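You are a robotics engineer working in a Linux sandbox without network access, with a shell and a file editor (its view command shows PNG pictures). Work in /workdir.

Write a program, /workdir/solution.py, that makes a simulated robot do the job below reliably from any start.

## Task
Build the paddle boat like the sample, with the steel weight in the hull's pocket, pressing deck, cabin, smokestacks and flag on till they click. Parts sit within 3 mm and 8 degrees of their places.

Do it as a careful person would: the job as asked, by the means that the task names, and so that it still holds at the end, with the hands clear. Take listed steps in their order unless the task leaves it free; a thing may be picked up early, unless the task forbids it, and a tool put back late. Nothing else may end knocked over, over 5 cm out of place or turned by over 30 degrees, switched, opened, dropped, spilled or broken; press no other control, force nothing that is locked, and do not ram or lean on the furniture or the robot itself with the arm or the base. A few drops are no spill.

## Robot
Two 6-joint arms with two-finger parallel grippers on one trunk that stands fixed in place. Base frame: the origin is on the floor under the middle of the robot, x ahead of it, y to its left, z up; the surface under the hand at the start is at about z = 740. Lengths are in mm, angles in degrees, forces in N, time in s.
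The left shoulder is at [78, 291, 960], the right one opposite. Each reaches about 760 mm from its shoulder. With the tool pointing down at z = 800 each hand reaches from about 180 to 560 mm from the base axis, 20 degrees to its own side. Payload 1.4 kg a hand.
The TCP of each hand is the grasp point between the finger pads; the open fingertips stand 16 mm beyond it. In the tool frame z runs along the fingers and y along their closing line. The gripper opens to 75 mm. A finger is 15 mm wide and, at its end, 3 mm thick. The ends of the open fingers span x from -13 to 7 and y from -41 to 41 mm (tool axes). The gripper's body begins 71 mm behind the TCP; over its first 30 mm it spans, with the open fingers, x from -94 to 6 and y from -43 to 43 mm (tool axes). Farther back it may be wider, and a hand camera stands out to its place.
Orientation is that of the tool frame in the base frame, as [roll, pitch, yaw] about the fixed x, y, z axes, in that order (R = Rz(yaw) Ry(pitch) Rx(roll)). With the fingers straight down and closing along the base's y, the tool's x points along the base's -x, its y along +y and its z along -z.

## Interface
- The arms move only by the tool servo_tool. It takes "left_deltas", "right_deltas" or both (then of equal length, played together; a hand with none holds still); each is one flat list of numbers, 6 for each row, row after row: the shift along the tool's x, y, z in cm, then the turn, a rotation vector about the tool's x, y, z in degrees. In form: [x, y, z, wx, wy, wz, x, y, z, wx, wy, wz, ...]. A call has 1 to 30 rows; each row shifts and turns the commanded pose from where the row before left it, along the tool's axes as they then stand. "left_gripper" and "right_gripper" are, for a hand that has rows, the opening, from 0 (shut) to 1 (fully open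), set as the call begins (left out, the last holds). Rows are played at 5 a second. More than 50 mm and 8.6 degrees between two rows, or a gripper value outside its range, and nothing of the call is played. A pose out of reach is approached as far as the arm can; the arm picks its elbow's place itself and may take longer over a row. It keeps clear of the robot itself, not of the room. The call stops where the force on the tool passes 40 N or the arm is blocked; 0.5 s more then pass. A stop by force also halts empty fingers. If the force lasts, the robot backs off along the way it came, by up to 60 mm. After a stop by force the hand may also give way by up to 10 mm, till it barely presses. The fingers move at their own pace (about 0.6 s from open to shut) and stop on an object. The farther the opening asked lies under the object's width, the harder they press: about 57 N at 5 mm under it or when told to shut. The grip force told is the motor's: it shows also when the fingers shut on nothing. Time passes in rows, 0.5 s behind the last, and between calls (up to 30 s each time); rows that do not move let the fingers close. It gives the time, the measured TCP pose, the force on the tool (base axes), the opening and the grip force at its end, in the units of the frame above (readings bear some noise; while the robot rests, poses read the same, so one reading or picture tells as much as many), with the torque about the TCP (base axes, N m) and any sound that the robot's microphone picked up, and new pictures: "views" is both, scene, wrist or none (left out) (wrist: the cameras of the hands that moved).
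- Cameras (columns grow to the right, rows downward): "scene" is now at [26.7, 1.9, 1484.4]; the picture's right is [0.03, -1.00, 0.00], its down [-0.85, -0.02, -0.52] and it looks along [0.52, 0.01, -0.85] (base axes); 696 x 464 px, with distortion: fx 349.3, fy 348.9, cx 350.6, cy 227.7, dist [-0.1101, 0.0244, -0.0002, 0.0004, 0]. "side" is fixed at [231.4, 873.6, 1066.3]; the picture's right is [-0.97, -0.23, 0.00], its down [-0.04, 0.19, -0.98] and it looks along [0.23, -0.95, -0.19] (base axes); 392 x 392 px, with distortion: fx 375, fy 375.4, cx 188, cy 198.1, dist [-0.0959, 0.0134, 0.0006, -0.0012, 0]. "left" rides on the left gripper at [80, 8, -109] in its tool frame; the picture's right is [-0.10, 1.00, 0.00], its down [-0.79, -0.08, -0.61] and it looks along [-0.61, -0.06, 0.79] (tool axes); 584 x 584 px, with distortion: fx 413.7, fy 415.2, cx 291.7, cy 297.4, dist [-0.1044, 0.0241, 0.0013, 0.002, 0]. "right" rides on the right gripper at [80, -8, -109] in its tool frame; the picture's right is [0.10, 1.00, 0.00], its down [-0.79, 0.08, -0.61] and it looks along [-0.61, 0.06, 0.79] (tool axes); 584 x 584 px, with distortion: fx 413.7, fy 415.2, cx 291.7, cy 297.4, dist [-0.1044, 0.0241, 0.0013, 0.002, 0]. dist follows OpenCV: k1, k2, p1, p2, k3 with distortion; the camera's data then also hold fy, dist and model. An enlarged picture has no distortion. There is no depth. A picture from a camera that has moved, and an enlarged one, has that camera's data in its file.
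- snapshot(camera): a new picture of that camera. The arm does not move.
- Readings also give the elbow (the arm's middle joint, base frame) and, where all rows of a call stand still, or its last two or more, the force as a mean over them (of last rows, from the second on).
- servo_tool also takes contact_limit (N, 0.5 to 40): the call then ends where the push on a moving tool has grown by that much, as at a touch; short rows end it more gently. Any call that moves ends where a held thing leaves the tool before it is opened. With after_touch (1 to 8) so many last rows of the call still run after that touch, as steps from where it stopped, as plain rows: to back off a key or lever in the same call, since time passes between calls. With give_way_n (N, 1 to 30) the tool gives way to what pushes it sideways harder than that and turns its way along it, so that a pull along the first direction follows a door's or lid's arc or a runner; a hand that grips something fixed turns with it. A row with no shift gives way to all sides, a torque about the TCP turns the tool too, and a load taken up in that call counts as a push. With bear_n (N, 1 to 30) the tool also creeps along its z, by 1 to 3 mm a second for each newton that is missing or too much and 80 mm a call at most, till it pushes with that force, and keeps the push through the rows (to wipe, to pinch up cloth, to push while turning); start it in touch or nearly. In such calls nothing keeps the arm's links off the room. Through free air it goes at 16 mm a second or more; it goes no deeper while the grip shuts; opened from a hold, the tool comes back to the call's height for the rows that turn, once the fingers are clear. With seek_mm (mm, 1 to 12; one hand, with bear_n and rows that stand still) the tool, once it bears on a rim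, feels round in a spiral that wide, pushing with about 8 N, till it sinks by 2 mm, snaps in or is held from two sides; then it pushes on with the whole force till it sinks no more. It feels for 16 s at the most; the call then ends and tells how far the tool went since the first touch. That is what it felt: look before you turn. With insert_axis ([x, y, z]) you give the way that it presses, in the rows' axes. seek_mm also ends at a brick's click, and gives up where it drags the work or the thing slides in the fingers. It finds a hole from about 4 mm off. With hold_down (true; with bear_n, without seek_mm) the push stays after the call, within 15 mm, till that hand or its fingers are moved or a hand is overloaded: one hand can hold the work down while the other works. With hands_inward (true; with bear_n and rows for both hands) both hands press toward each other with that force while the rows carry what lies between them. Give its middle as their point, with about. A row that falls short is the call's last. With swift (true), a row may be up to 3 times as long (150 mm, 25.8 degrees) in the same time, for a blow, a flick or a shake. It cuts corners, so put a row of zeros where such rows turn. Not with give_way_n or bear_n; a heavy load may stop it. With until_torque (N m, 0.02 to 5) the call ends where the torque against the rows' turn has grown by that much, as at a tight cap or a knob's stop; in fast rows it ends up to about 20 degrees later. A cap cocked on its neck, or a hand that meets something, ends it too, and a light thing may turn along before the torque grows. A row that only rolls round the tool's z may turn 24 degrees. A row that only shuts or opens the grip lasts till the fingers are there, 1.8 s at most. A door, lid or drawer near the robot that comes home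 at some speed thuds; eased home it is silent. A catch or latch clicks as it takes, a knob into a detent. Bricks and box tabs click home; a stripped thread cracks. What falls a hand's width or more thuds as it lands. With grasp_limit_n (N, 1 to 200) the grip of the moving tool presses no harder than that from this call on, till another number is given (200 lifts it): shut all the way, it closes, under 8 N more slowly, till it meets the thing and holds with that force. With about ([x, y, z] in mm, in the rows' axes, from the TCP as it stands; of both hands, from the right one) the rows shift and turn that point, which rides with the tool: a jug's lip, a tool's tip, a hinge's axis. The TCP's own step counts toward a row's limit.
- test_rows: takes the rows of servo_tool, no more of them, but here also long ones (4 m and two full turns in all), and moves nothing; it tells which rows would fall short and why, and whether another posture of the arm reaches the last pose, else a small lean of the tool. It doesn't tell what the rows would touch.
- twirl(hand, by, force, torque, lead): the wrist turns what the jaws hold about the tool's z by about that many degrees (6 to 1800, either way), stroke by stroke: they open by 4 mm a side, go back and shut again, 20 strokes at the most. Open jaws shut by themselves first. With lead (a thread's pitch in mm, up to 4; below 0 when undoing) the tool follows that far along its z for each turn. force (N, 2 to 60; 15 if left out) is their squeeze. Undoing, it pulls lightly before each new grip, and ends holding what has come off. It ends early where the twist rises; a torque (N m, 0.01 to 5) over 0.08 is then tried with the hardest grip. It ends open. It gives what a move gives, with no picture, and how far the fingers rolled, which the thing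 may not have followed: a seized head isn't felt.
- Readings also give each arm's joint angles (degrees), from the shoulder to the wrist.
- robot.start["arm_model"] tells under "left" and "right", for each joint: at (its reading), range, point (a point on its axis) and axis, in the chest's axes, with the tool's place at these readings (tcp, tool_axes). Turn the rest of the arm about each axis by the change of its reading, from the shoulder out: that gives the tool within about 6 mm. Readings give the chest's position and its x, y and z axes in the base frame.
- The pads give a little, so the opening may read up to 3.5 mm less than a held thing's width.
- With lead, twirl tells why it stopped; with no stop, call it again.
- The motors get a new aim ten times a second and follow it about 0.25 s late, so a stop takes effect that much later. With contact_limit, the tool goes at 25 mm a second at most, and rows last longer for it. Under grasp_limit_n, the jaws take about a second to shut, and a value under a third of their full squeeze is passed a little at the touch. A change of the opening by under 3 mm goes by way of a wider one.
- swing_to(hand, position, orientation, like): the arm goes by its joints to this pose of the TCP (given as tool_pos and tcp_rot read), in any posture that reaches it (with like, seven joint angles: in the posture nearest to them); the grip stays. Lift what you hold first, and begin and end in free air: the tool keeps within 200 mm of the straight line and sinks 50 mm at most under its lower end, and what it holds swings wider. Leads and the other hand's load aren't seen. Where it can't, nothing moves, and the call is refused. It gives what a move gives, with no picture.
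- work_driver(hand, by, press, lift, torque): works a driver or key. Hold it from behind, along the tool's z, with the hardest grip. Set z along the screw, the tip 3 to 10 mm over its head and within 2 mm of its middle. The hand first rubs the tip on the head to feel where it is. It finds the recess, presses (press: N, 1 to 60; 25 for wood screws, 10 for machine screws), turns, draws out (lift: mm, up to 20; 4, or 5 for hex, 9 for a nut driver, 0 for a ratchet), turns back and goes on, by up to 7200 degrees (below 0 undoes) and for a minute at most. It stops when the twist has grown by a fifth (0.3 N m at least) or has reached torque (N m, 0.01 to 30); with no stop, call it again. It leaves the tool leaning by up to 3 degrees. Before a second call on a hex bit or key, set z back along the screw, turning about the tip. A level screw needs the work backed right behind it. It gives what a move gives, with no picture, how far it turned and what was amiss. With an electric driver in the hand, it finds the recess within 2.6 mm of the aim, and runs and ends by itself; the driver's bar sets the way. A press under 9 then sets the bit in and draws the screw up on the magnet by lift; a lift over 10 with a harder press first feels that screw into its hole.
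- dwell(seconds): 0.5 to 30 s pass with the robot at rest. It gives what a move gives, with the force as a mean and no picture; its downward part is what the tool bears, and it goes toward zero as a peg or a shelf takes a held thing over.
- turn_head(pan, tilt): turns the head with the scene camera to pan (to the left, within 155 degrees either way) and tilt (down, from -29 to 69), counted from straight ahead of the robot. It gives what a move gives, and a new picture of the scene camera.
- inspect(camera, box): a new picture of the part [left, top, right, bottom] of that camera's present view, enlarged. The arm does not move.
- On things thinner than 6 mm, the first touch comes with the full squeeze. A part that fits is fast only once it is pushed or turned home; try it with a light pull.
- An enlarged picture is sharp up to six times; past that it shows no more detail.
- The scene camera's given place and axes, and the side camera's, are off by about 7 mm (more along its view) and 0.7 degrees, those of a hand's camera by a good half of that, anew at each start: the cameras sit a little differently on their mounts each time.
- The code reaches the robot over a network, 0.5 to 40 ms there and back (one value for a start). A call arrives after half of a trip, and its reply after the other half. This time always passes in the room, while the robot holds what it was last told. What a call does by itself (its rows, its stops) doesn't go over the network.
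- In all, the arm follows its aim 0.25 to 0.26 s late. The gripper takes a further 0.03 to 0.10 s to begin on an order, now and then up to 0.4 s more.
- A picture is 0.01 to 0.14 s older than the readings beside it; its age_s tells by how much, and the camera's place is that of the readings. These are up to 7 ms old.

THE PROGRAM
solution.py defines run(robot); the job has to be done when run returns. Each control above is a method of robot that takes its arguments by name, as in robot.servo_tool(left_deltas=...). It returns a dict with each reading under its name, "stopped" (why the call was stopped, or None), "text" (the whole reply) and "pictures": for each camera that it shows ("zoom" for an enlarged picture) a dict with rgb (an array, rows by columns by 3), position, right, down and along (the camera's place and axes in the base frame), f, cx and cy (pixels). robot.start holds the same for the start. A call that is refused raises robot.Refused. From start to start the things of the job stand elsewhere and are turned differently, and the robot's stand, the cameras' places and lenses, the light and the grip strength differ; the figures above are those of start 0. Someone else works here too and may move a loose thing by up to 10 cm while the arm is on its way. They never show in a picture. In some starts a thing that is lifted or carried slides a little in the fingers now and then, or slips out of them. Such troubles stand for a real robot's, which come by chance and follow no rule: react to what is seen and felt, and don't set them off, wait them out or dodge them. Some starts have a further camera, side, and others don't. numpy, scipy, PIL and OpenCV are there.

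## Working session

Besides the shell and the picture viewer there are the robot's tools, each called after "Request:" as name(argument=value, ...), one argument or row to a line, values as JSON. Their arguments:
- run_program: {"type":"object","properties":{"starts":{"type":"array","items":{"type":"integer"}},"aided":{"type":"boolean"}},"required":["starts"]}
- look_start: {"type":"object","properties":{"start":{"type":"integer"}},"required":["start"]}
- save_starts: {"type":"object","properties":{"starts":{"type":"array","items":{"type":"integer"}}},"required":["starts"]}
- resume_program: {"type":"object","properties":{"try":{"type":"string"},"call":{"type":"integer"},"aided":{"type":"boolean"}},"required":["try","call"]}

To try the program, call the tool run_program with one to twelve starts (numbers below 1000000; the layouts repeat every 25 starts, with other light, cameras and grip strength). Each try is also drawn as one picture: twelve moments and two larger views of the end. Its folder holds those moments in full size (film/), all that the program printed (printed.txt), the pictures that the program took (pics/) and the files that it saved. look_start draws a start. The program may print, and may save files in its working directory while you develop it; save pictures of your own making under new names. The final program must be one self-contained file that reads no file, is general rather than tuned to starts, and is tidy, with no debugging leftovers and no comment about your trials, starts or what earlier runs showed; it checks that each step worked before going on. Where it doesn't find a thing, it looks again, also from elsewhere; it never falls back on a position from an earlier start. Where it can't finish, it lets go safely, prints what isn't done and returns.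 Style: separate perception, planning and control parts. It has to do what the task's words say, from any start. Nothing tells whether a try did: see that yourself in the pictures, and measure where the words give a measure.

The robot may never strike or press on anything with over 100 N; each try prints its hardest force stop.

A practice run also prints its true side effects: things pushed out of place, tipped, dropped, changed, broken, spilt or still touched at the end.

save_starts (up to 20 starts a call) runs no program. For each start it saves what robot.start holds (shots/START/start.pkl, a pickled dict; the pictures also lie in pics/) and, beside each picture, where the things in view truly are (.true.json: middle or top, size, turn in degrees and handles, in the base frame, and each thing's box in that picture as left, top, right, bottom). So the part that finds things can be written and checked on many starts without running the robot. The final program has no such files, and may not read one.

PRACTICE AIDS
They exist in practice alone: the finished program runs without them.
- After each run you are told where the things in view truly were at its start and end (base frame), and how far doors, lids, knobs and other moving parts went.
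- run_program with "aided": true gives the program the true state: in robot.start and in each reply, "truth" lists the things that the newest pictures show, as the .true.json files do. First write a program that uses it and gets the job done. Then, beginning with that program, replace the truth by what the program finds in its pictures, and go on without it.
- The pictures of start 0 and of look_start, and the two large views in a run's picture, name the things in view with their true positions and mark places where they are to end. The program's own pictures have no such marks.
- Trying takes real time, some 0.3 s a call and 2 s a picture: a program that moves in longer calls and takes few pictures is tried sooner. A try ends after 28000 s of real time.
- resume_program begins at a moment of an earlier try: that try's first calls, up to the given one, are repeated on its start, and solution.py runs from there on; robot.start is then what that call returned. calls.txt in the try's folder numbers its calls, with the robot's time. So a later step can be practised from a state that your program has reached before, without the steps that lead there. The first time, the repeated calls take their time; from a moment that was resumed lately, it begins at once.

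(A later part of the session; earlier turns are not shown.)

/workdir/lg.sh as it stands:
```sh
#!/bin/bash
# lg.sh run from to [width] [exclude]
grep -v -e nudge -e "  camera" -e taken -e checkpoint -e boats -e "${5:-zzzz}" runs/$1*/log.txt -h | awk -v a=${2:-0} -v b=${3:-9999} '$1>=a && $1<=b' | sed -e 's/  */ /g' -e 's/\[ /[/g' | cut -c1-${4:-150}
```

Request:
run_program(
  starts=[235,236,237,238,239,240,241,242,243,244,245,246],
)

```text
start 235: the program ran to its end; ended at 451 s after 295 calls; force stops 0; side effects: none; picture: runs/037_start235/film.png
truly, at the start (base frame, mm): steel weight middle [572.0, 122.0, 757.0], turned 119.0 degrees; paddle wheel axle middle [357.0, 326.0, 770.0], turned 176.0 degrees; orange life ring middle [459.0, -270.0, 757.0], turned 150.0 degrees; white deck middle [494.0, 246.0, 764.0], turned -24.0 degrees; yellow cabin middle [625.0, 225.0, 756.0], turned -89.0 degrees; red smokestack middle [415.0, 50.0, 765.0], turned 141.0 degrees; red smokestack middle [343.0, 151.0, 765.0], turned -168.0 degrees; green flag middle [552.0, -38.0, 775.0], turned 120.0 degrees; blue hull middle [475.0, 56.0, 766.0], turned -90.0 degrees; boat work board middle [468.0, 50.0, 750.0], turned -90.0 degrees; sample boat middle [545.0, -193.0, 793.0], turned -90.0 degrees; red pennant middle [370.0, 495.0, 782.0], turned -90.0 degrees; yellow hopper middle [440.0, 498.0, 773.0], turned -90.0 degrees
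truly, at the end (base frame, mm): steel weight middle [474.0, 75.0, 761.0], turned 90.0 degrees; paddle wheel axle middle [476.0, 74.0, 772.0], turned 90.0 degrees; orange life ring middle [474.0, 113.0, 788.0], turned -144.0 degrees; white deck middle [474.0, 56.0, 788.0], turned -90.0 degrees; yellow cabin middle [475.0, 63.0, 799.0], turned 90.0 degrees; red smokestack middle [474.0, 78.0, 821.0], turned 81.0 degrees; red smokestack middle [475.0, 48.0, 821.0], turned 165.0 degrees; green flag middle [474.0, 4.0, 807.0], turned -90.0 degrees; red pennant middle [370.0, 495.0, 782.0], turned -90.0 degrees
Setback: stopped in row 12 (left hand): the held thing left the tool; the commanded pose is now the measured one.
The boat is built.

start 236: the program ran to its end; ended at 412 s after 271 calls; force stops 0; side effects: none; picture: runs/037_start236/film.png
truly, at the start (base frame, mm): steel weight middle [371.0, 95.0, 752.0], turned 46.0 degrees; paddle wheel axle middle [623.0, 25.0, 765.0], turned -103.0 degrees; orange life ring middle [463.0, -109.0, 757.0], turned -9.0 degrees; white deck middle [595.0, 149.0, 764.0], turned 78.0 degrees; yellow cabin middle [457.0, 166.0, 768.0], turned -130.0 degrees; red smokestack middle [422.0, 0.0, 765.0], turned 53.0 degrees; red smokestack middle [507.0, -302.0, 765.0], turned -121.0 degrees; green flag middle [514.0, -387.0, 775.0], turned -17.0 degrees; boat work board middle [518.0, -50.0, 750.0], turned -90.0 degrees; blue hull middle [525.0, -44.0, 766.0], turned -90.0 degrees; sample boat middle [595.0, -293.0, 793.0], turned -90.0 degrees; red pennant middle [420.0, 395.0, 782.0], turned -90.0 degrees
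truly, at the end (base frame, mm): steel weight middle [524.0, -25.0, 761.0], turned -91.0 degrees; paddle wheel axle middle [525.0, -24.0, 772.0], turned -91.0 degrees; orange life ring middle [526.0, 15.0, 788.0], turned -10.0 degrees; white deck middle [525.0, -44.0, 788.0], turned -90.0 degrees; yellow cabin middle [525.0, -37.0, 799.0], turned -90.0 degrees; red smokestack middle [525.0, -22.0, 821.0], turned 40.0 degrees; red smokestack middle [525.0, -52.0, 821.0], turned -58.0 degrees; green flag middle [525.0, -95.0, 807.0], turned -89.0 degrees; red pennant middle [420.0, 395.0, 782.0], turned -90.0 degrees
Setback: the steel weight lies otherwise than planned.
The boat is built.

start 237: the program ran to its end; ended at 402 s after 269 calls; force stops 0; side effects: none; picture: runs/037_start237/film.png
truly, at the start (base frame, mm): steel weight middle [424.0, 325.0, 752.0], turned -166.0 degrees; paddle wheel axle middle [595.0, 370.0, 770.0], turned -118.0 degrees; orange life ring middle [426.0, -24.0, 751.0], turned 138.0 degrees; white deck middle [702.0, 294.0, 762.0], turned -85.0 degrees; yellow cabin middle [459.0, 60.0, 768.0], turned 102.0 degrees; red smokestack middle [516.0, 106.0, 765.0], turned 71.0 degrees; red smokestack middle [513.0, -300.0, 765.0], turned -16.0 degrees; green flag middle [558.0, -283.0, 775.0], turned 174.0 degrees; red pennant middle [470.0, 495.0, 782.0], turned -90.0 degrees; red pennant middle [470.0, 558.0, 782.0], turned -90.0 degrees; purple pail middle [472.0, 632.0, 766.0], turned -90.0 degrees; yellow hopper middle [540.0, 498.0, 773.0], turned -90.0 degrees; green sieve middle [532.0, 593.0, 760.0], turned -90.0 degrees; boat work board middle [568.0, 50.0, 750.0], turned -90.0 degrees;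 blue hull middle [575.0, 56.0, 766.0], turned -90.0 degrees; white catch pan middle [480.0, 705.0, 760.0], turned -2.0 degrees
truly, at the end (base frame, mm): steel weight middle [575.0, 76.0, 761.0], turned 90.0 degrees; paddle wheel axle middle [576.0, 75.0, 772.0], turned -90.0 degrees; orange life ring middle [576.0, 115.0, 788.0], turned -113.0 degrees; white deck middle [575.0, 56.0, 788.0], turned -90.0 degrees; yellow cabin middle [575.0, 63.0, 799.0], turned 89.0 degrees; red smokestack middle [575.0, 78.0, 821.0], turned 56.0 degrees; red smokestack middle [575.0, 48.0, 821.0], turned 31.0 degrees; green flag middle [575.0, 4.0, 807.0], turned -89.0 degrees
Setback: the life ring lies otherwise than planned.
The boat is built.

start 238: the program ran to its end; ended at 812 s after 507 calls; force stops 0; side effects: none; picture: runs/037_start238/film.png
truly, at the start (base frame, mm): steel weight middle [515.0, -70.0, 745.0], turned 43.0 degrees; paddle wheel axle middle [699.0, -81.0, 770.0], turned 31.0 degrees; orange life ring middle [190.0, -546.0, 757.0], turned 0.0 degrees; white deck middle [668.0, -303.0, 764.0], turned 19.0 degrees; yellow cabin middle [446.0, -196.0, 768.0], turned -3.0 degrees; red smokestack middle [175.0, -460.0, 765.0], turned -74.0 degrees; red smokestack middle [361.0, -303.0, 765.0], turned -111.0 degrees; green flag middle [241.0, -388.0, 775.0], turned 89.0 degrees; blue hull middle [482.0, -331.0, 766.0], turned -135.0 degrees; boat work board middle [472.0, -331.0, 750.0], turned -135.0 degrees; sample boat middle [355.0, -557.0, 793.0], turned -135.0 degrees
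truly, at the end (base frame, mm): steel weight middle [495.0, -317.0, 761.0], turned 45.0 degrees; paddle wheel axle middle [494.0, -317.0, 772.0], turned -135.0 degrees; orange life ring middle [523.0, -290.0, 788.0], turned 128.0 degrees; white deck middle [481.0, -331.0, 788.0], turned -135.0 degrees; yellow cabin middle [485.0, -326.0, 799.0], turned 45.0 degrees; red smokestack middle [475.0, -337.0, 821.0], turned -14.0 degrees; red smokestack middle [496.0, -316.0, 821.0], turned -112.0 degrees; green flag middle [240.0, -388.0, 775.0], turned 89.0 degrees
Setback: the life ring does not show in the hand.
Setback: the smokestack has not clicked on.
Setback: the smokestack has not clicked on.
Setback: the smokestack has not clicked on.
Setback: the smokestack has not clicked on.
Setback: the smokestack has not clicked on.
Setback: the smokestack has not clicked on.
Setback: the smokestack has not clicked on.
Setback: the smokestack has not clicked on.
Setback: the smokestack has not clicked on.
Stopped: the smokestack could not be fitted.
Not done: smokestack, flag.

start 239: the program ran to its end; ended at 351 s after 249 calls; force stops 0; side effects: none; picture: runs/037_start239/film.png
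truly, at the start (base frame, mm): steel weight middle [416.0, 166.0, 757.0], turned 32.0 degrees; paddle wheel axle middle [643.0, 93.0, 765.0], turned 88.0 degrees; orange life ring middle [438.0, 16.0, 757.0], turned -117.0 degrees; white deck middle [599.0, 235.0, 764.0], turned -31.0 degrees; yellow cabin middle [392.0, 280.0, 768.0], turned 85.0 degrees; red smokestack middle [420.0, 87.0, 765.0], turned -84.0 degrees; red smokestack middle [459.0, -51.0, 765.0], turned -33.0 degrees; green flag middle [441.0, -295.0, 775.0], turned -152.0 degrees; blue hull middle [525.0, 56.0, 766.0], turned -90.0 degrees; boat work board middle [518.0, 50.0, 750.0], turned -90.0 degrees; red pennant middle [420.0, 495.0, 782.0], turned -90.0 degrees; yellow hopper middle [490.0, 498.0, 773.0], turned -90.0 degrees; sample boat middle [595.0, -193.0, 793.0], turned -90.0 degrees; red pennant middle [420.0, 558.0, 782.0], turned -90.0 degrees; sample mill middle [593.0, 539.0, 878.0], turned -90.0 degrees
truly, at the end (base frame, mm): steel weight middle [524.0, 76.0, 761.0], turned -90.0 degrees; paddle wheel axle middle [526.0, 75.0, 772.0], turned 90.0 degrees; orange life ring middle [524.0, 114.0, 788.0], turned -128.0 degrees; white deck middle [524.0, 56.0, 788.0], turned -90.0 degrees; yellow cabin middle [524.0, 63.0, 799.0], turned 90.0 degrees; red smokestack middle [524.0, 78.0, 821.0], turned -79.0 degrees; red smokestack middle [524.0, 48.0, 821.0], turned -60.0 degrees; green flag middle [525.0, 4.0, 807.0], turned -88.0 degrees
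Setback: the paddle wheel axle is not where it was.
The boat is built.

start 240: the program ran to its end; ended at 406 s after 278 calls; force stops 0; side effects: none; picture: runs/037_start240/film.png
truly, at the start (base frame, mm): steel weight middle [655.0, -16.0, 757.0], turned -38.0 degrees; paddle wheel axle middle [487.0, -193.0, 770.0], turned -11.0 degrees; orange life ring middle [218.0, -553.0, 757.0], turned 1.0 degrees; white deck middle [702.0, -275.0, 764.0], turned 52.0 degrees; yellow cabin middle [735.0, -105.0, 768.0], turned -13.0 degrees; red smokestack middle [243.0, -412.0, 765.0], turned 89.0 degrees; red smokestack middle [395.0, -247.0, 765.0], turned 28.0 degrees; green flag middle [341.0, -304.0, 775.0], turned 28.0 degrees; blue hull middle [482.0, -331.0, 766.0], turned -135.0 degrees; boat work board middle [472.0, -331.0, 750.0], turned -135.0 degrees; sample boat middle [355.0, -557.0, 793.0], turned -135.0 degrees
truly, at the end (base frame, mm): steel weight middle [494.0, -318.0, 761.0], turned -135.0 degrees; paddle wheel axle middle [495.0, -318.0, 772.0], turned -135.0 degrees; orange life ring middle [522.0, -289.0, 788.0], turned 107.0 degrees; white deck middle [481.0, -331.0, 788.0], turned -135.0 degrees; yellow cabin middle [486.0, -326.0, 799.0], turned 45.0 degrees; red smokestack middle [476.0, -337.0, 821.0], turned -167.0 degrees; red smokestack middle [497.0, -315.0, 821.0], turned 26.0 degrees; green flag middle [445.0, -368.0, 807.0], turned -134.0 degrees
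The boat is built.

start 241: the program ran to its end; ended at 436 s after 294 calls; force stops 0; side effects: none; picture: runs/037_start241/film.png
truly, at the start (base frame, mm): steel weight middle [421.0, 13.0, 749.0], turned -105.0 degrees; paddle wheel axle middle [478.0, 60.0, 770.0], turned 179.0 degrees; orange life ring middle [504.0, -60.0, 757.0], turned 13.0 degrees; white deck middle [659.0, 97.0, 764.0], turned -83.0 degrees; yellow cabin middle [472.0, 309.0, 768.0], turned 173.0 degrees; red smokestack middle [462.0, -337.0, 765.0], turned 108.0 degrees; red smokestack middle [464.0, -250.0, 765.0], turned 77.0 degrees; green flag middle [540.0, -205.0, 775.0], turned -164.0 degrees; boat work board middle [568.0, -50.0, 750.0], turned -90.0 degrees; blue hull middle [575.0, -44.0, 766.0], turned -90.0 degrees; red pennant middle [470.0, 395.0, 782.0], turned -90.0 degrees; sample boat middle [645.0, -293.0, 793.0], turned -90.0 degrees; yellow hopper middle [540.0, 398.0, 773.0], turned -90.0 degrees; red pennant middle [470.0, 458.0, 782.0], turned -90.0 degrees
truly, at the end (base frame, mm): steel weight middle [574.0, -26.0, 761.0], turned -90.0 degrees; paddle wheel axle middle [576.0, -25.0, 772.0], turned 90.0 degrees; orange life ring middle [574.0, 15.0, 788.0], turned -20.0 degrees; white deck middle [574.0, -44.0, 788.0], turned -90.0 degrees; yellow cabin middle [574.0, -37.0, 799.0], turned 91.0 degrees; red smokestack middle [575.0, -52.0, 821.0], turned -179.0 degrees; red smokestack middle [574.0, -22.0, 821.0], turned 107.0 degrees; green flag middle [575.0, -96.0, 807.0], turned -89.0 degrees
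Setback: the cabin is not where it was.
The boat is built.

start 242: the program ran to its end; ended at 473 s after 273 calls; force stops 0; side effects: none; picture: runs/037_start242/film.png
truly, at the start (base frame, mm): steel weight middle [497.0, 50.0, 757.0], turned 36.0 degrees; paddle wheel axle middle [552.0, 264.0, 770.0], turned 65.0 degrees; orange life ring middle [541.0, -199.0, 757.0], turned 75.0 degrees; white deck middle [695.0, 236.0, 764.0], turned -93.0 degrees; yellow cabin middle [478.0, 163.0, 765.0], turned 64.0 degrees; red smokestack middle [526.0, -317.0, 765.0], turned 63.0 degrees; red smokestack middle [617.0, -120.0, 765.0], turned -125.0 degrees; green flag middle [587.0, -312.0, 775.0], turned 30.0 degrees; red pennant middle [520.0, 445.0, 782.0], turned -90.0 degrees; red pennant middle [520.0, 508.0, 782.0], turned -90.0 degrees; purple pail middle [522.0, 582.0, 766.0], turned -90.0 degrees; yellow hopper middle [590.0, 448.0, 773.0], turned -90.0 degrees; green sieve middle [582.0, 543.0, 760.0], turned -90.0 degrees; white catch pan middle [530.0, 655.0, 760.0], turned -2.0 degrees; sample mill middle [693.0, 489.0, 878.0], turned -90.0 degrees
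truly, at the end (base frame, mm): steel weight middle [624.0, 27.0, 761.0], turned 90.0 degrees; paddle wheel axle middle [623.0, 26.0, 772.0], turned 90.0 degrees; orange life ring middle [624.0, 68.0, 788.0], turned 82.0 degrees; white deck middle [624.0, 7.0, 788.0], turned -90.0 degrees; yellow cabin middle [624.0, 14.0, 799.0], turned 90.0 degrees; red smokestack middle [624.0, -1.0, 821.0], turned 114.0 degrees; red smokestack middle [624.0, 29.0, 821.0], turned -120.0 degrees; green flag middle [625.0, -45.0, 807.0], turned -87.0 degrees
Setback: the deck is not where it was.
The boat is built.

start 243: the program ran to its end; ended at 430 s after 290 calls; force stops 0; side effects: none; picture: runs/037_start243/film.png
truly, at the start (base frame, mm): steel weight middle [319.0, 66.0, 749.0], turned 78.0 degrees; paddle wheel axle middle [351.0, 341.0, 765.0], turned -90.0 degrees; orange life ring middle [540.0, -4.0, 757.0], turned 158.0 degrees; white deck middle [610.0, 152.0, 760.0], turned -91.0 degrees; yellow cabin middle [552.0, 327.0, 768.0], turned 168.0 degrees; red smokestack middle [380.0, -17.0, 765.0], turned 50.0 degrees; red smokestack middle [414.0, -331.0, 765.0], turned -73.0 degrees; green flag middle [332.0, -300.0, 763.0], turned 35.0 degrees; blue hull middle [475.0, 6.0, 766.0], turned -90.0 degrees; boat work board middle [468.0, 0.0, 750.0], turned -90.0 degrees; sample boat middle [545.0, -243.0, 793.0], turned -90.0 degrees; red pennant middle [370.0, 445.0, 782.0], turned -90.0 degrees; yellow hopper middle [440.0, 448.0, 773.0], turned -90.0 degrees; red pennant middle [370.0, 508.0, 782.0], turned -90.0 degrees
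truly, at the end (base frame, mm): steel weight middle [474.0, 26.0, 761.0], turned 90.0 degrees; paddle wheel axle middle [474.0, 26.0, 772.0], turned -90.0 degrees; orange life ring middle [474.0, 66.0, 788.0], turned 144.0 degrees; white deck middle [474.0, 7.0, 788.0], turned -90.0 degrees; yellow cabin middle [474.0, 14.0, 799.0], turned 89.0 degrees; red smokestack middle [475.0, 29.0, 821.0], turned 63.0 degrees; red smokestack middle [474.0, -1.0, 821.0], turned -16.0 degrees; green flag middle [474.0, -45.0, 807.0], turned -89.0 degrees; red pennant middle [370.0, 445.0, 782.0], turned -90.0 degrees; yellow hopper middle [440.0, 448.0, 773.0], turned -90.0 degrees
The boat is built.

start 244: the program ran to its end; ended at 502 s after 331 calls; force stops 0; side effects: none; picture: runs/037_start244/film.png
truly, at the start (base frame, mm): steel weight middle [448.0, -39.0, 757.0], turned -125.0 degrees; paddle wheel axle middle [473.0, 351.0, 770.0], turned -19.0 degrees; orange life ring middle [540.0, -305.0, 757.0], turned -99.0 degrees; white deck middle [617.0, 341.0, 764.0], turned 123.0 degrees; yellow cabin middle [469.0, 122.0, 768.0], turned 175.0 degrees; red smokestack middle [689.0, 146.0, 765.0], turned 142.0 degrees; red smokestack middle [426.0, -202.0, 749.0], turned -92.0 degrees; green flag middle [666.0, -74.0, 775.0], turned -153.0 degrees; red pennant middle [470.0, 495.0, 782.0], turned -90.0 degrees; red pennant middle [470.0, 558.0, 782.0], turned -90.0 degrees; yellow hopper middle [540.0, 498.0, 773.0], turned -90.0 degrees; purple pail middle [472.0, 632.0, 766.0], turned -90.0 degrees; sample boat middle [645.0, -193.0, 793.0], turned -90.0 degrees; green sieve middle [532.0, 593.0, 760.0], turned -90.0 degrees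; sample mill middle [643.0, 539.0, 878.0], turned -90.0 degrees; white catch pan middle [480.0, 705.0, 760.0], turned -2.0 degrees
truly, at the end (base frame, mm): steel weight middle [574.0, 75.0, 761.0], turned -90.0 degrees; paddle wheel axle middle [574.0, 74.0, 772.0], turned -90.0 degrees; orange life ring middle [575.0, 115.0, 788.0], turned -23.0 degrees; white deck middle [574.0, 56.0, 788.0], turned -90.0 degrees; yellow cabin middle [574.0, 63.0, 799.0], turned -91.0 degrees; red smokestack middle [575.0, 78.0, 821.0], turned 142.0 degrees; red smokestack middle [574.0, 48.0, 821.0], turned -159.0 degrees; green flag middle [574.0, 4.0, 807.0], turned -89.0 degrees
Setback: the life ring does not sit right.
The boat is built.

start 245: the program ran to its end; ended at 356 s after 242 calls; force stops 0; side effects: none; picture: runs/037_start245/film.png
truly, at the start (base frame, mm): steel weight middle [319.0, 158.0, 745.0], turned 114.0 degrees; paddle wheel axle middle [467.0, 244.0, 770.0], turned -27.0 degrees; orange life ring middle [558.0, -71.0, 757.0], turned 96.0 degrees; white deck middle [557.0, 166.0, 764.0], turned -95.0 degrees; yellow cabin middle [463.0, 82.0, 768.0], turned 0.0 degrees; red smokestack middle [356.0, -153.0, 765.0], turned 11.0 degrees; red smokestack middle [378.0, -368.0, 765.0], turned 3.0 degrees; green flag middle [317.0, -257.0, 763.0], turned 173.0 degrees; red pennant middle [370.0, 458.0, 782.0], turned -90.0 degrees; red pennant middle [370.0, 395.0, 782.0], turned -90.0 degrees; purple pail middle [372.0, 532.0, 766.0], turned -90.0 degrees; yellow hopper middle [440.0, 398.0, 773.0], turned -90.0 degrees; green sieve middle [432.0, 493.0, 760.0], turned -90.0 degrees; white catch pan middle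 [380.0, 605.0, 760.0], turned -2.0 degrees; sample mill middle [543.0, 439.0, 878.0], turned -90.0 degrees; blue hull middle [475.0, -44.0, 766.0], turned -90.0 degrees
truly, at the end (base frame, mm): steel weight middle [474.0, -24.0, 761.0], turned 90.0 degrees; paddle wheel axle middle [474.0, -24.0, 772.0], turned -90.0 degrees; orange life ring middle [474.0, 15.0, 788.0], turned 80.0 degrees; white deck middle [474.0, -43.0, 788.0], turned -90.0 degrees; yellow cabin middle [474.0, -36.0, 799.0], turned -90.0 degrees; red smokestack middle [474.0, -21.0, 821.0], turned 10.0 degrees; red smokestack middle [474.0, -51.0, 821.0], turned 79.0 degrees; green flag middle [474.0, -95.0, 807.0], turned -91.0 degrees; red pennant middle [370.0, 395.0, 782.0], turned -90.0 degrees; yellow hopper middle [440.0, 398.0, 773.0], turned -90.0 degrees; sample mill middle [543.0, 439.0, 878.0], turned -90.0 degrees; red pennant middle [370.0, 458.0, 782.0], turned -90.0 degrees
The boat is built.

start 246: the program ran to its end; ended at 429 s after 268 calls; force stops 0; side effects: none; picture: runs/037_start246/film.png
truly, at the start (base frame, mm): steel weight middle [637.0, 73.0, 757.0], turned 40.0 degrees; paddle wheel axle middle [475.0, 41.0, 770.0], turned 170.0 degrees; orange life ring middle [569.0, -277.0, 757.0], turned -19.0 degrees; white deck middle [622.0, 159.0, 764.0], turned -160.0 degrees; yellow cabin middle [455.0, 236.0, 768.0], turned 46.0 degrees; red smokestack middle [488.0, -39.0, 765.0], turned -113.0 degrees; red smokestack middle [476.0, -164.0, 765.0], turned 123.0 degrees; green flag middle [481.0, -339.0, 775.0], turned 52.0 degrees; boat work board middle [568.0, -50.0, 750.0], turned -90.0 degrees; blue hull middle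 [575.0, -44.0, 766.0], turned -90.0 degrees; red pennant middle [470.0, 395.0, 782.0], turned -90.0 degrees; sample boat middle [645.0, -293.0, 793.0], turned -90.0 degrees; yellow hopper middle [540.0, 398.0, 773.0], turned -90.0 degrees
truly, at the end (base frame, mm): steel weight middle [574.0, -25.0, 761.0], turned 89.0 degrees; paddle wheel axle middle [575.0, -24.0, 772.0], turned 89.0 degrees; orange life ring middle [575.0, 16.0, 788.0], turned 24.0 degrees; white deck middle [574.0, -44.0, 788.0], turned -90.0 degrees; yellow cabin middle [574.0, -37.0, 799.0], turned 90.0 degrees; red smokestack middle [574.0, -22.0, 821.0], turned -114.0 degrees; red smokestack middle [574.0, -52.0, 821.0], turned 170.0 degrees; green flag middle [574.0, -96.0, 807.0], turned -90.0 degrees
The boat is built.
```

```bash
cd /workdir; grep -n "heard\|>>\|PLAN\|SETBACK\|RESULT\|LOST" runs/037_start238/log.txt | sed -e 's/  */ /g' | cut -c1-190 | head -70; cat dev/devlog.py
```

```text
10: 14 20 >> taken
15: 17 28 >> taken
19: 19 32 >> taken
25: 22 40 >> taken
30: 24 45 >> taken
34: 27 52 >> taken
39: 27 52 PLAN steel weight right 1.50 final True w 18 34.00 34.00 [-206.9 -161.3 -6.5] tilt [14.9 15. ]
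90: 57 94 RESULT steel weight [-1.1 -0.8 0. ] 1.29 clicked False
92: 57 94 PLAN paddle wheel axle right 2.15 final True w 6 30.00 30.00 [-330.5 -22.8 17.9] tilt [40. 0.]
140: 84 132 RESULT paddle wheel axle [ 0.2 -1.3 -0.2] 0.30 clicked False
142: 84 132 PLAN deck right 3.33 final False w 8 32.00 32.00 [-152.4 112.7 11.8] tilt [25.2 25. ]
162: 98 160 PLAN deck right 1.01 final True w 44 68.00 68.00 [-132.5 -2.6 11.9] tilt [10.2 10. ]
205:122 192 >> heard: snap
211:126 196 PLAN life ring right 0.87 final True w 28 52.00 52.00 [356.9 -55.6 5. ] tilt [0.1 0. ]
247:146 230 SETBACK Setback('the life ring does not show in the hand') 
256:153 246 PLAN life ring right 1.32 final True w 28 52.00 52.00 [ 20.4 -95.9 4.9] tilt [4.6 5. ]
295:175 276 RESULT life ring [-0.3 0.7 -0.3] 0.23 clicked False
297:175 276 PLAN cabin right 0.37 final True w 40 64.00 64.00 [ -70.2 -121.3 15.8] tilt [0.5 0. ]
341:201 308 >> heard: snap
347:205 313 PLAN smokestack right 0.04 final True w 19 43.00 43.00 [ 65.6 -105.3 13.5] tilt [5. 5.]
382:226 342 >> heard: snap
393:240 357 >> taken
396:242 359 >> taken
399:244 363 >> taken
402:246 366 >> taken
405:248 371 >> taken
408:250 376 >> taken
411:252 378 >> taken
414:255 388 >> taken
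417:258 397 >> taken
420:260 403 >> taken
423:262 407 >> taken
426:264 413 >> taken
429:266 416 >> taken
432:268 418 >> taken
435:270 421 >> taken
438:272 423 >> taken
441:274 425 >> taken
447:275 425 PLAN smokestack right 0.12 final True w 19 43.00 43.00 [ 309.2 -127. 13.4] tilt [0.5 0. ]
472:290 447 >> heard: snap, pop
487:307 478 RESULT smokestack [-0.5 -0.3 -1.2] 1.12 clicked False
488:307 478 SETBACK Setback('the smokestack has not clicked on') 
490:307 478 PLAN smokestack right 0.55 final True w 19 43.00 43.00 [ 7.3 -0.1 66.3] tilt [1.1 0. ]
516:332 519 RESULT smokestack [-0.3 -0.4 -1.4] 1.94 clicked False
517:332 519 SETBACK Setback('the smokestack has not clicked on') 
519:332 519 PLAN smokestack right 0.64 final True w 19 43.00 43.00 [ 7.3 -0.2 66.2] tilt [18.1 20. ]
543:356 559 RESULT smokestack [ 0.5 -0.5 0.6] 0.31 clicked False
544:356 559 SETBACK Setback('the smokestack has not clicked on') 
546:356 559 PLAN smokestack right 0.92 final True w 19 43.00 43.00 [ 8.5 -0.4 68.2] tilt [0.3 0. ]
572:381 601 RESULT smokestack [-0.2 -0.3 -1. ] 1.36 clicked False
573:381 601 SETBACK Setback('the smokestack has not clicked on') 
575:381 601 PLAN smokestack right 1.05 final True w 19 43.00 43.00 [ 7.6 -0. 66.6] tilt [18.7 20. ]
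601:406 642 RESULT smokestack [ 0.7 -0.5 0.7] 0.23 clicked False
602:406 642 SETBACK Setback('the smokestack has not clicked on') 
604:406 642 PLAN smokestack right 1.32 final True w 19 43.00 43.00 [ 8.7 -0.5 68.3] tilt [0.2 0. ]
628:430 683 RESULT smokestack [-0.1 -0.2 -0.9] 1.37 clicked False
629:430 683 SETBACK Setback('the smokestack has not clicked on') 
631:430 683 PLAN smokestack right 1.45 final True w 19 43.00 43.00 [ 7.6 0. 66.7] tilt [18.7 20. ]
657:455 724 RESULT smokestack [ 0.8 -0.5 0.9] 0.15 clicked False
658:455 724 SETBACK Setback('the smokestack has not clicked on') 
660:455 724 PLAN smokestack right 1.72 final True w 19 43.00 43.00 [ 8.8 -0.5 68.4] tilt [0.1 0. ]
684:479 765 RESULT smokestack [-0.4 0. -1. ] 1.15 clicked False
685:479 765 SETBACK Setback('the smokestack has not clicked on') 
687:479 765 PLAN smokestack right 1.85 final True w 19 43.00 43.00 [ 7.5 0.2 66.6] tilt [18.9 20. ]
717:506 808 RESULT smokestack [ 0.5 -0.5 0.7] 0.27 clicked False
718:506 808 SETBACK Setback('the smokestack has not clicked on') 
import numpy as np, cv2, pickle, time, os, re
np.set_printoptions(precision=1,suppress=True,linewidth=220)
DEV=dict(t=0.0,calls=0,truth=None,n=0,f=None,extra='')
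def log(*a):
    s='%3d %5.0f '%(DEV['calls'],DEV['t'])+' '.join('%.2f'%x if isinstance(x,float) else str(x) for x in a)
    if os.path.basename(os.getcwd())=='workdir': print(s); return
    with open('log.txt','a') as f: f.write(s+'\n')
def log_reply(control,r):
    DEV['calls']+=1; DEV['t']=r.get('time_s',DEV['t'])
    if r.get('truth'): DEV['truth']=r['truth']
    extra=[l for l in r['text'].split('\n') if l and not any(l.startswith(p) for p in('left_','right_','time_s','chest','head pan','left joints','right joints','stops so far'))]
    if extra and control not in('inspect',): log('>>',' / '.join(extra)[:400])
def log_picture(tag,picture,matches,rot=True):
    from geom import apply
    DEV['n']+=1
    if os.path.basename(os.getcwd())=='workdir': return
    im=np.ascontiguousarray(picture.rgb[...,::-1]).copy()
    for m in matches:
        u=picture.project(apply(m.body.place,m.points)); w=m.residuals(1.5)[1] if hasattr(m,'ratings') else np.ones(len(u))
        for p,ww in zip(u,w): cv2.circle(im,tuple(int(v) for v in np.round(p*16)),14,(0,200,0) if ww>.1 else (255,0,255),-1,cv2.LINE_AA,4)
    cv2.imwrite('o%03d_%s.jpg'%(DEV['calls'],tag.replace(' ','_')),im[::-1,::-1] if rot else im)
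def dump(tag,obj):
    if os.path.basename(os.getcwd())!='workdir': pickle.dump(obj,open('d%03d_%s.pkl'%(DEV['calls'],tag.replace(' ','_')),'wb'))
import io
def _kinds():
    import models
    return {id(v):k for k,v in vars(models).items() if isinstance(v,(models.Kind,models.Shape))}
class _P(pickle.Pickler):
    def persistent_id(s,o):
        if type(o).__name__=='Rig': return 'RIG'
        if type(o).__name__ in('Kind','Shape'):
            if not hasattr(s,'k'): s.k=_kinds()
            return s.k.get(id(o))
class _U(pickle.Unpickler):
    rig=None
    def persistent_load(s,p):
        import models
        return s.rig if p=='RIG' else getattr(models,p)
def save_state(path,obj):
    with open(path,'wb') as f: _P(f).dump(obj)
def load_state(path,rig=None):
    with open(path,'rb') as f:
        u=_U(f);u.rig=rig;return u.load()
def _light(scene):
    import copy
    s=copy.copy(scene);s.boat=None;return s
def dump_view(data,arm,eyes,camera):
    if os.path.basename(os.getcwd())!='workdir' and DEV.get('views',True):
        save_state('v%03d.pkl'%DEV['calls'],dict(data=data,arm=arm,scene=_light(eyes.scene),white=eyes.white,camera=camera))
def checkpoint(b):
    if os.path.basename(os.getcwd())!='workdir':
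        e=dict(vars(b.eyes));e['scene']=_light(e['scene'])
        save_state('c%03d.pkl'%DEV['calls'],dict(arms=b.rig.arms,clicks=b.rig.clicks,eyes=e,b={k:v for k,v in vars(b).items() if k not in('rig','eyes')},calls=DEV['calls']))
        log('checkpoint cpu %.0f'%time.process_time())
def resume(b,path):
    d=load_state(path,b.rig);b.rig.arms=d['arms'];b.rig.clicks=d['clicks'];vars(b.eyes).update(d['eyes']);vars(b).update(d['b']);DEV['calls']=d['calls']
    b.eyes.scene.set_built(b.eyes.scene.built)
def log_survey(picture,scene):
    from fit import Edges
    for p in scene.loose: log('  found',p.kind.name,p.score,p.middle,'lean %.0f'%p.kind.lean(p.pose),'up %.1f'%p.pose[2,2])
    B=scene.bodies();log_picture('survey',picture,[Edges(picture,b,B) for b in B if len(b.shape.points)],rot=False)
```

```bash
cd /workdir; ./lg.sh 037_start238 205 240 190; echo ...;  ./lg.sh 037_start238 275 335 190;  grep -h "heard" runs/*/log.txt | sed -e 's/.*>> //' | sort | uniq -c | sort -rn | head -20
```

```text
205 313 PLAN smokestack right 0.04 final True w 19 43.00 43.00 [65.6 -105.3 13.5] tilt [5. 5.]
205 313 route 2 32.00
207 317 placed 0.00 False [0. 0. 0. 0. 0. 0.]
207 317 sight smokestack 0.90 [0.6 0.3 -0.1 -0.3 0. 2.9] [84.9]
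209 318 placed 0.00 False [-0. -0. 0. 0. 0. 0.]
209 318 sight smokestack 0.91 [-0.3 0.5 -0. 0. -0. 2.3] [85.3]
213 323 gripped 17.30 19
214 324 route 3 32.00
216 329 placed 0.55 False [0.3 -0.6 -0.5 0. -0. 0. ]
216 329 sight smokestack 0.86 [-0.1 0. -0.4 0. 0.5 -0. ] [82.5 57.4]
220 333 placed 0.56 False [-0. -0.2 -0.1 -0. -0. 0. ]
220 333 sight smokestack 0.81 [0. -0. -0. 0. -0. -0.] [80.7 56.8]
220 333 lined 3.60 [0. -0.3 1.4 0.2 0.3 -1.1]
222 335 placed 0.51 False [0.1 0.2 -0.2 -0.1 0. -0. ]
222 335 sight smokestack 0.77 [0. -0. -0. -0. 0. 0.] [75.2 54. ]
222 335 sunk 0.80 [0. 0.] [0.2 -0. 7.3 -0.3 -0.4 1.3] [-3.5 -0.4 1.1]
225 340 placed 0.58 False [0.3 -0.1 0.3 -0. 0. 0. ]
225 340 sight smokestack 0.71 [-0. 0. -0. 0. 0.1 -0. ] [69.7 59.5]
225 340 sunk 1.30 [0. 0.] [0.2 -0.6 3.3 -0.7 -0.7 1.3] [-5.4 -0.1 0. ]
226 342 >> heard: snap
226 342 lowered [-0. 0.2 0. 0. -0. -0.4] [6.9 1.1 0.8]
228 343 placed 0.60 False [-0.2 0.3 -0.5 -0. 0. -0. ]
228 343 sight smokestack 0.75 [-0. 0. -0. 0. 0.1 -0. ] [74. 57.4]
230 348 route 1 32.00
238 352 head 0.89
238 352 at seat smokestack 0.02 [0.2 0.2 0. ]
238 352 found flag 0.85 [210.8 -131.3 23.4] lean 0 up 1.0
238 352 route 1 32.00
240 357 placed 0.74 False [-0.1 -0.1 0.2 0. 0. -0. ]
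240 357 route 1 32.00
...
275 425 placed 0.00 False [0. 0. 0. 0. 0. 0.]
275 425 sight smokestack 0.92 [-0.1 -0. -0. -0.4 -0.2 -0.8] [88.4]
275 425 PLAN smokestack right 0.12 final True w 19 43.00 43.00 [309.2 -127. 13.4] tilt [0.5 0. ]
275 425 route 3 32.00
277 430 placed 0.00 False [0. 0. 0. 0. 0. 0.]
277 430 sight smokestack 0.89 [-0.3 2. -0.3 0.2 -0.3 2. ] [83.6]
279 431 placed 0.00 False [-0. -0.1 0.1 0. -0. -0. ]
279 431 sight smokestack 0.93 [0.4 0.3 -0.1 -0. 0. 0.2] [88.]
281 434 gripped 17.30 19
282 436 route 2 32.00
284 440 placed 0.69 False [-0.4 0. 1. -0.1 0. -0. ]
284 440 sight smokestack 0.79 [-0.1 -0. -0. -0.3 0.5 -0. ] [77.9 71.8]
287 443 placed 0.69 False [-0.2 -0.1 0.1 0. -0. -0. ]
287 443 sight smokestack 0.68 [-0. -0. -0. 0.1 0. 0. ] [61.8 69.2]
287 443 lined 5.03 [-0.2 0.2 -0. 0.3 0.8 1.4]
289 445 placed 0.68 False [0.1 -0. -0. -0. 0. 0. ]
289 445 sight smokestack 0.65 [-0. 0. 0. 0. 0.1 0. ] [61.8 70. ]
289 445 sunk 0.80 [0. 0.] [0.1 -0.3 5.6 -0.4 -1. -1.4] [-3.4 1.1 1. ]
290 447 >> heard: snap, pop
290 447 lowered [0.5 -0.2 0.8 -0.2 0.1 0.4] [7.2 0.8 1. ]
291 448 pushed 3.00 [0.5 0.1 1.4 -0.1 -0. 0.2] [2.1 -0.5 3.1]
292 449 pushed 5.00 [0.5 0.6 1.7 -0. -0.1 -0. ] [-3.9 -0.4 3.8]
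293 450 pushed 7.00 [0.6 0.5 1.8 -0. -0.1 -0. ] [-2.8 -0.4 5.9]
295 455 pushed 9.00 [0.7 0.6 2.3 0. -0. -0. ] [-2.2 -0.4 6.2]
297 460 pushed 12.00 [0.8 0.7 2.7 0.1 -0. -0.1] [-1.1 0.3 10. ]
299 465 pushed 15.00 [1.1 1.2 3.1 0.2 0.1 -0.2] [1.4 -0.5 13.1]
301 470 pushed 19.00 [1. 1.5 3.8 0.3 0.1 -0.1] [-0.5 -1.1 15. ]
304 475 placed 0.69 False [-0.6 0. -0.6 0. -0.1 0.1]
304 475 sight smokestack 0.69 [-0. 0. 0. -0. 0.3 0. ] [67.2 70.6]
307 478 placed 0.71 False [-0.6 -0.2 0.3 0. 0.1 0.1]
307 478 sight smokestack 0.82 [0.1 0.2 -0.3 0.7 0.4 -0.2] [76.9 74.7]
307 478 RESULT smokestack [-0.5 -0.3 -1.2] 1.12 clicked False
307 478 SETBACK Setback('the smokestack has not clicked on') 
307 478 PLAN smokestack right 0.55 final True w 19 43.00 43.00 [7.3 -0.1 66.3] tilt [1.1 0. ]
307 478 route 1 32.00
309 480 placed 0.58 False [-1. 0.1 0.1 -0.1 0.1 0.2]
309 480 sight smokestack 0.75 [-0.1 -0. 0.1 -0. -0.1 -2.2] [69.5 56.6]
311 481 placed 0.65 False [-0. -0.3 -0.1 0. 0.1 0.1]
311 481 sight smokestack 0.76 [-0. -0.1 0.2 -0.1 -0.2 -0.1] [68.3 65.3]
314 485 gripped 17.30 19
315 487 lowered [-0.2 0.5 0.7 0.3 0.3 -0.3] [6.9 0.4 1.8]
316 488 pushed 3.00 [-0.3 0.6 0.8 0.3 0.3 -0.3] [-1. 0.1 1.8]
317 489 pushed 5.00 [-0.2 0.9 1.3 0.4 0.3 -0.2] [-2.5 0.1 3.6]
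318 490 pushed 7.00 [-0.3 1. 1.6 0.5 0.3 -0.2] [-0.6 0.1 4.8]
320 495 pushed 9.00 [-0. 1.2 2. 0.5 0.2 -0.3] [4.8 0. 9.1]
322 500 pushed 12.00 [-0.1 1.6 3.2 0.5 0.1 -0.4] [5.4 0.4 10.6]
324 504 pushed 15.00 [0. 1.5 3.1 0.5 0. -0.4] [2.7 -0.1 13.4]
326 509 pushed 19.00 [0.1 1.6 3.8 0.7 0.2 -0.4] [-1. 0.6 16.1]
329 515 placed 0.64 False [-0.4 0.2 -0.4 -0. -0.1 -0.2]
329 515 sight smokestack 0.68 [0.3 -0.1 0.1 -0.2 0.5 -0. ] [66.1 65.1]
332 519 placed 0.69 False [-0.2 -0.7 0.5 0. 0. 0. ]
332 519 sight smokestack 0.82 [-0.1 0.1 -0.3 0.5 1.1 -0.1] [75.5 70.5]
332 519 RESULT smokestack [-0.3 -0.4 -1.4] 1.94 clicked False
332 519 SETBACK Setback('the smokestack has not clicked on') 
332 519 PLAN smokestack right 0.64 final True w 19 43.00 43.00 [7.3 -0.2 66.2] tilt [18.1 20. ]
332 519 route 1 32.00
334 522 placed 0.66 False [0.4 -0.7 -0.4 0. 0.1 -0.1]
334 522 sight smokestack 0.86 [0. -0.6 0.6 0. -0.8 2.1] [61.1 65.4]
    324 heard: snap
      9 heard: pop
      1 heard: snap, pop
```

```bash
cd /workdir; ./lg.sh 037_start238 126 155 190; sed -n 285,295p runs/037_start238/calls.txt | cut -c1-400
```

```text
126 196 PLAN life ring right 0.87 final True w 28 52.00 52.00 [356.9 -55.6 5. ] tilt [0.1 0. ]
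126 196 route 3 32.00
128 204 placed 0.00 False [0. 0. 0. 0. 0. 0.]
128 204 sight life ring 0.96 [2.1 1.9 0. -0.2 0. -0.3] [95.3]
130 205 placed 0.00 False [-0. 0.1 0. -0. -0. -0. ]
130 205 sight life ring 0.94 [1.7 0. -0.1 -0.1 0. 5.1] [93.5]
133 209 gripped 25.30 28
134 210 route 3 32.00
137 221 placed 0.73 False [-0.5 1.7 1.4 -0.3 0. -0.3]
137 221 sight life ring 0.72 [0.6 0. 0. 0. -0.1 0. ] [69.6 75.9]
140 224 placed 0.61 False [0.1 -1.5 -1. 0.3 0. 0.2]
140 224 sight life ring 0.68 [0.2 -0.1 0.1 0. 0.1 0. ] [65.3 72.7]
140 224 lined 4.67 [-2.6 -1.8 0.3 -0.5 1.4 2.4]
142 226 placed 0.72 False [-0.1 -0.1 0.2 -0.1 0. -0. ]
142 226 sight life ring 0.70 [-0. 0. -0. 0. -0.1 0. ] [67.7 74.8]
142 226 lined 4.53 [-0.5 -0.2 0.5 0.2 0.9 1.9]
144 228 placed 0.71 False [-0. 0.2 -0.1 -0. 0. -0. ]
144 228 sight life ring 0.65 [0. 0. 0. -0. -0. 0.] [62.1 73.9]
144 228 sunk 0.80 [0. 0.] [1.1 -1. 14.8 -0.6 -1.1 -1.7] [-6.3 -0.2 1. ]
146 230 placed 0.69 False [-0. 0.2 -0.1 -0. 0. 0.1]
146 230 sight life ring 0.29 [-0. 0. -0. -0. 0.1 -0. ] [18.6 72.4]
146 230 SETBACK Setback('the life ring does not show in the hand') 
147 233 route 3 32.00
149 240 placed 0.00 False [0. 0. 0. 0. 0. 0.]
149 240 sight life ring 0.79 [-0. -0. -0. 0. 0. 0.] [69.7]
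153 246 placed 0.00 False [-0. 0. 0. 0. 0. 0.]
153 246 sight life ring 0.94 [-0.6 -0. -0.1 0.1 0.4 1.7] [91.6]
153 246 PLAN life ring right 1.32 final True w 28 52.00 52.00 [20.4 -95.9 4.9] tilt [4.6 5. ]
153 246 route 1 32.00
155 251 placed 0.00 False [0. 0. 0. 0. 0. 0.]
155 251 sight life ring 0.93 [0.7 0.2 -0. 0.1 -0. 1.4] [91.3]
285 442.3 s servo_tool
286 443.2 s servo_tool
287 443.3 s inspect
288 445.2 s servo_tool
289 445.2 s inspect
290 447.1 s servo_tool
291 448.1 s servo_tool
292 449.0 s servo_tool
293 450.0 s servo_tool
294 453.9 s servo_tool
295 454.9 s servo_tool
```

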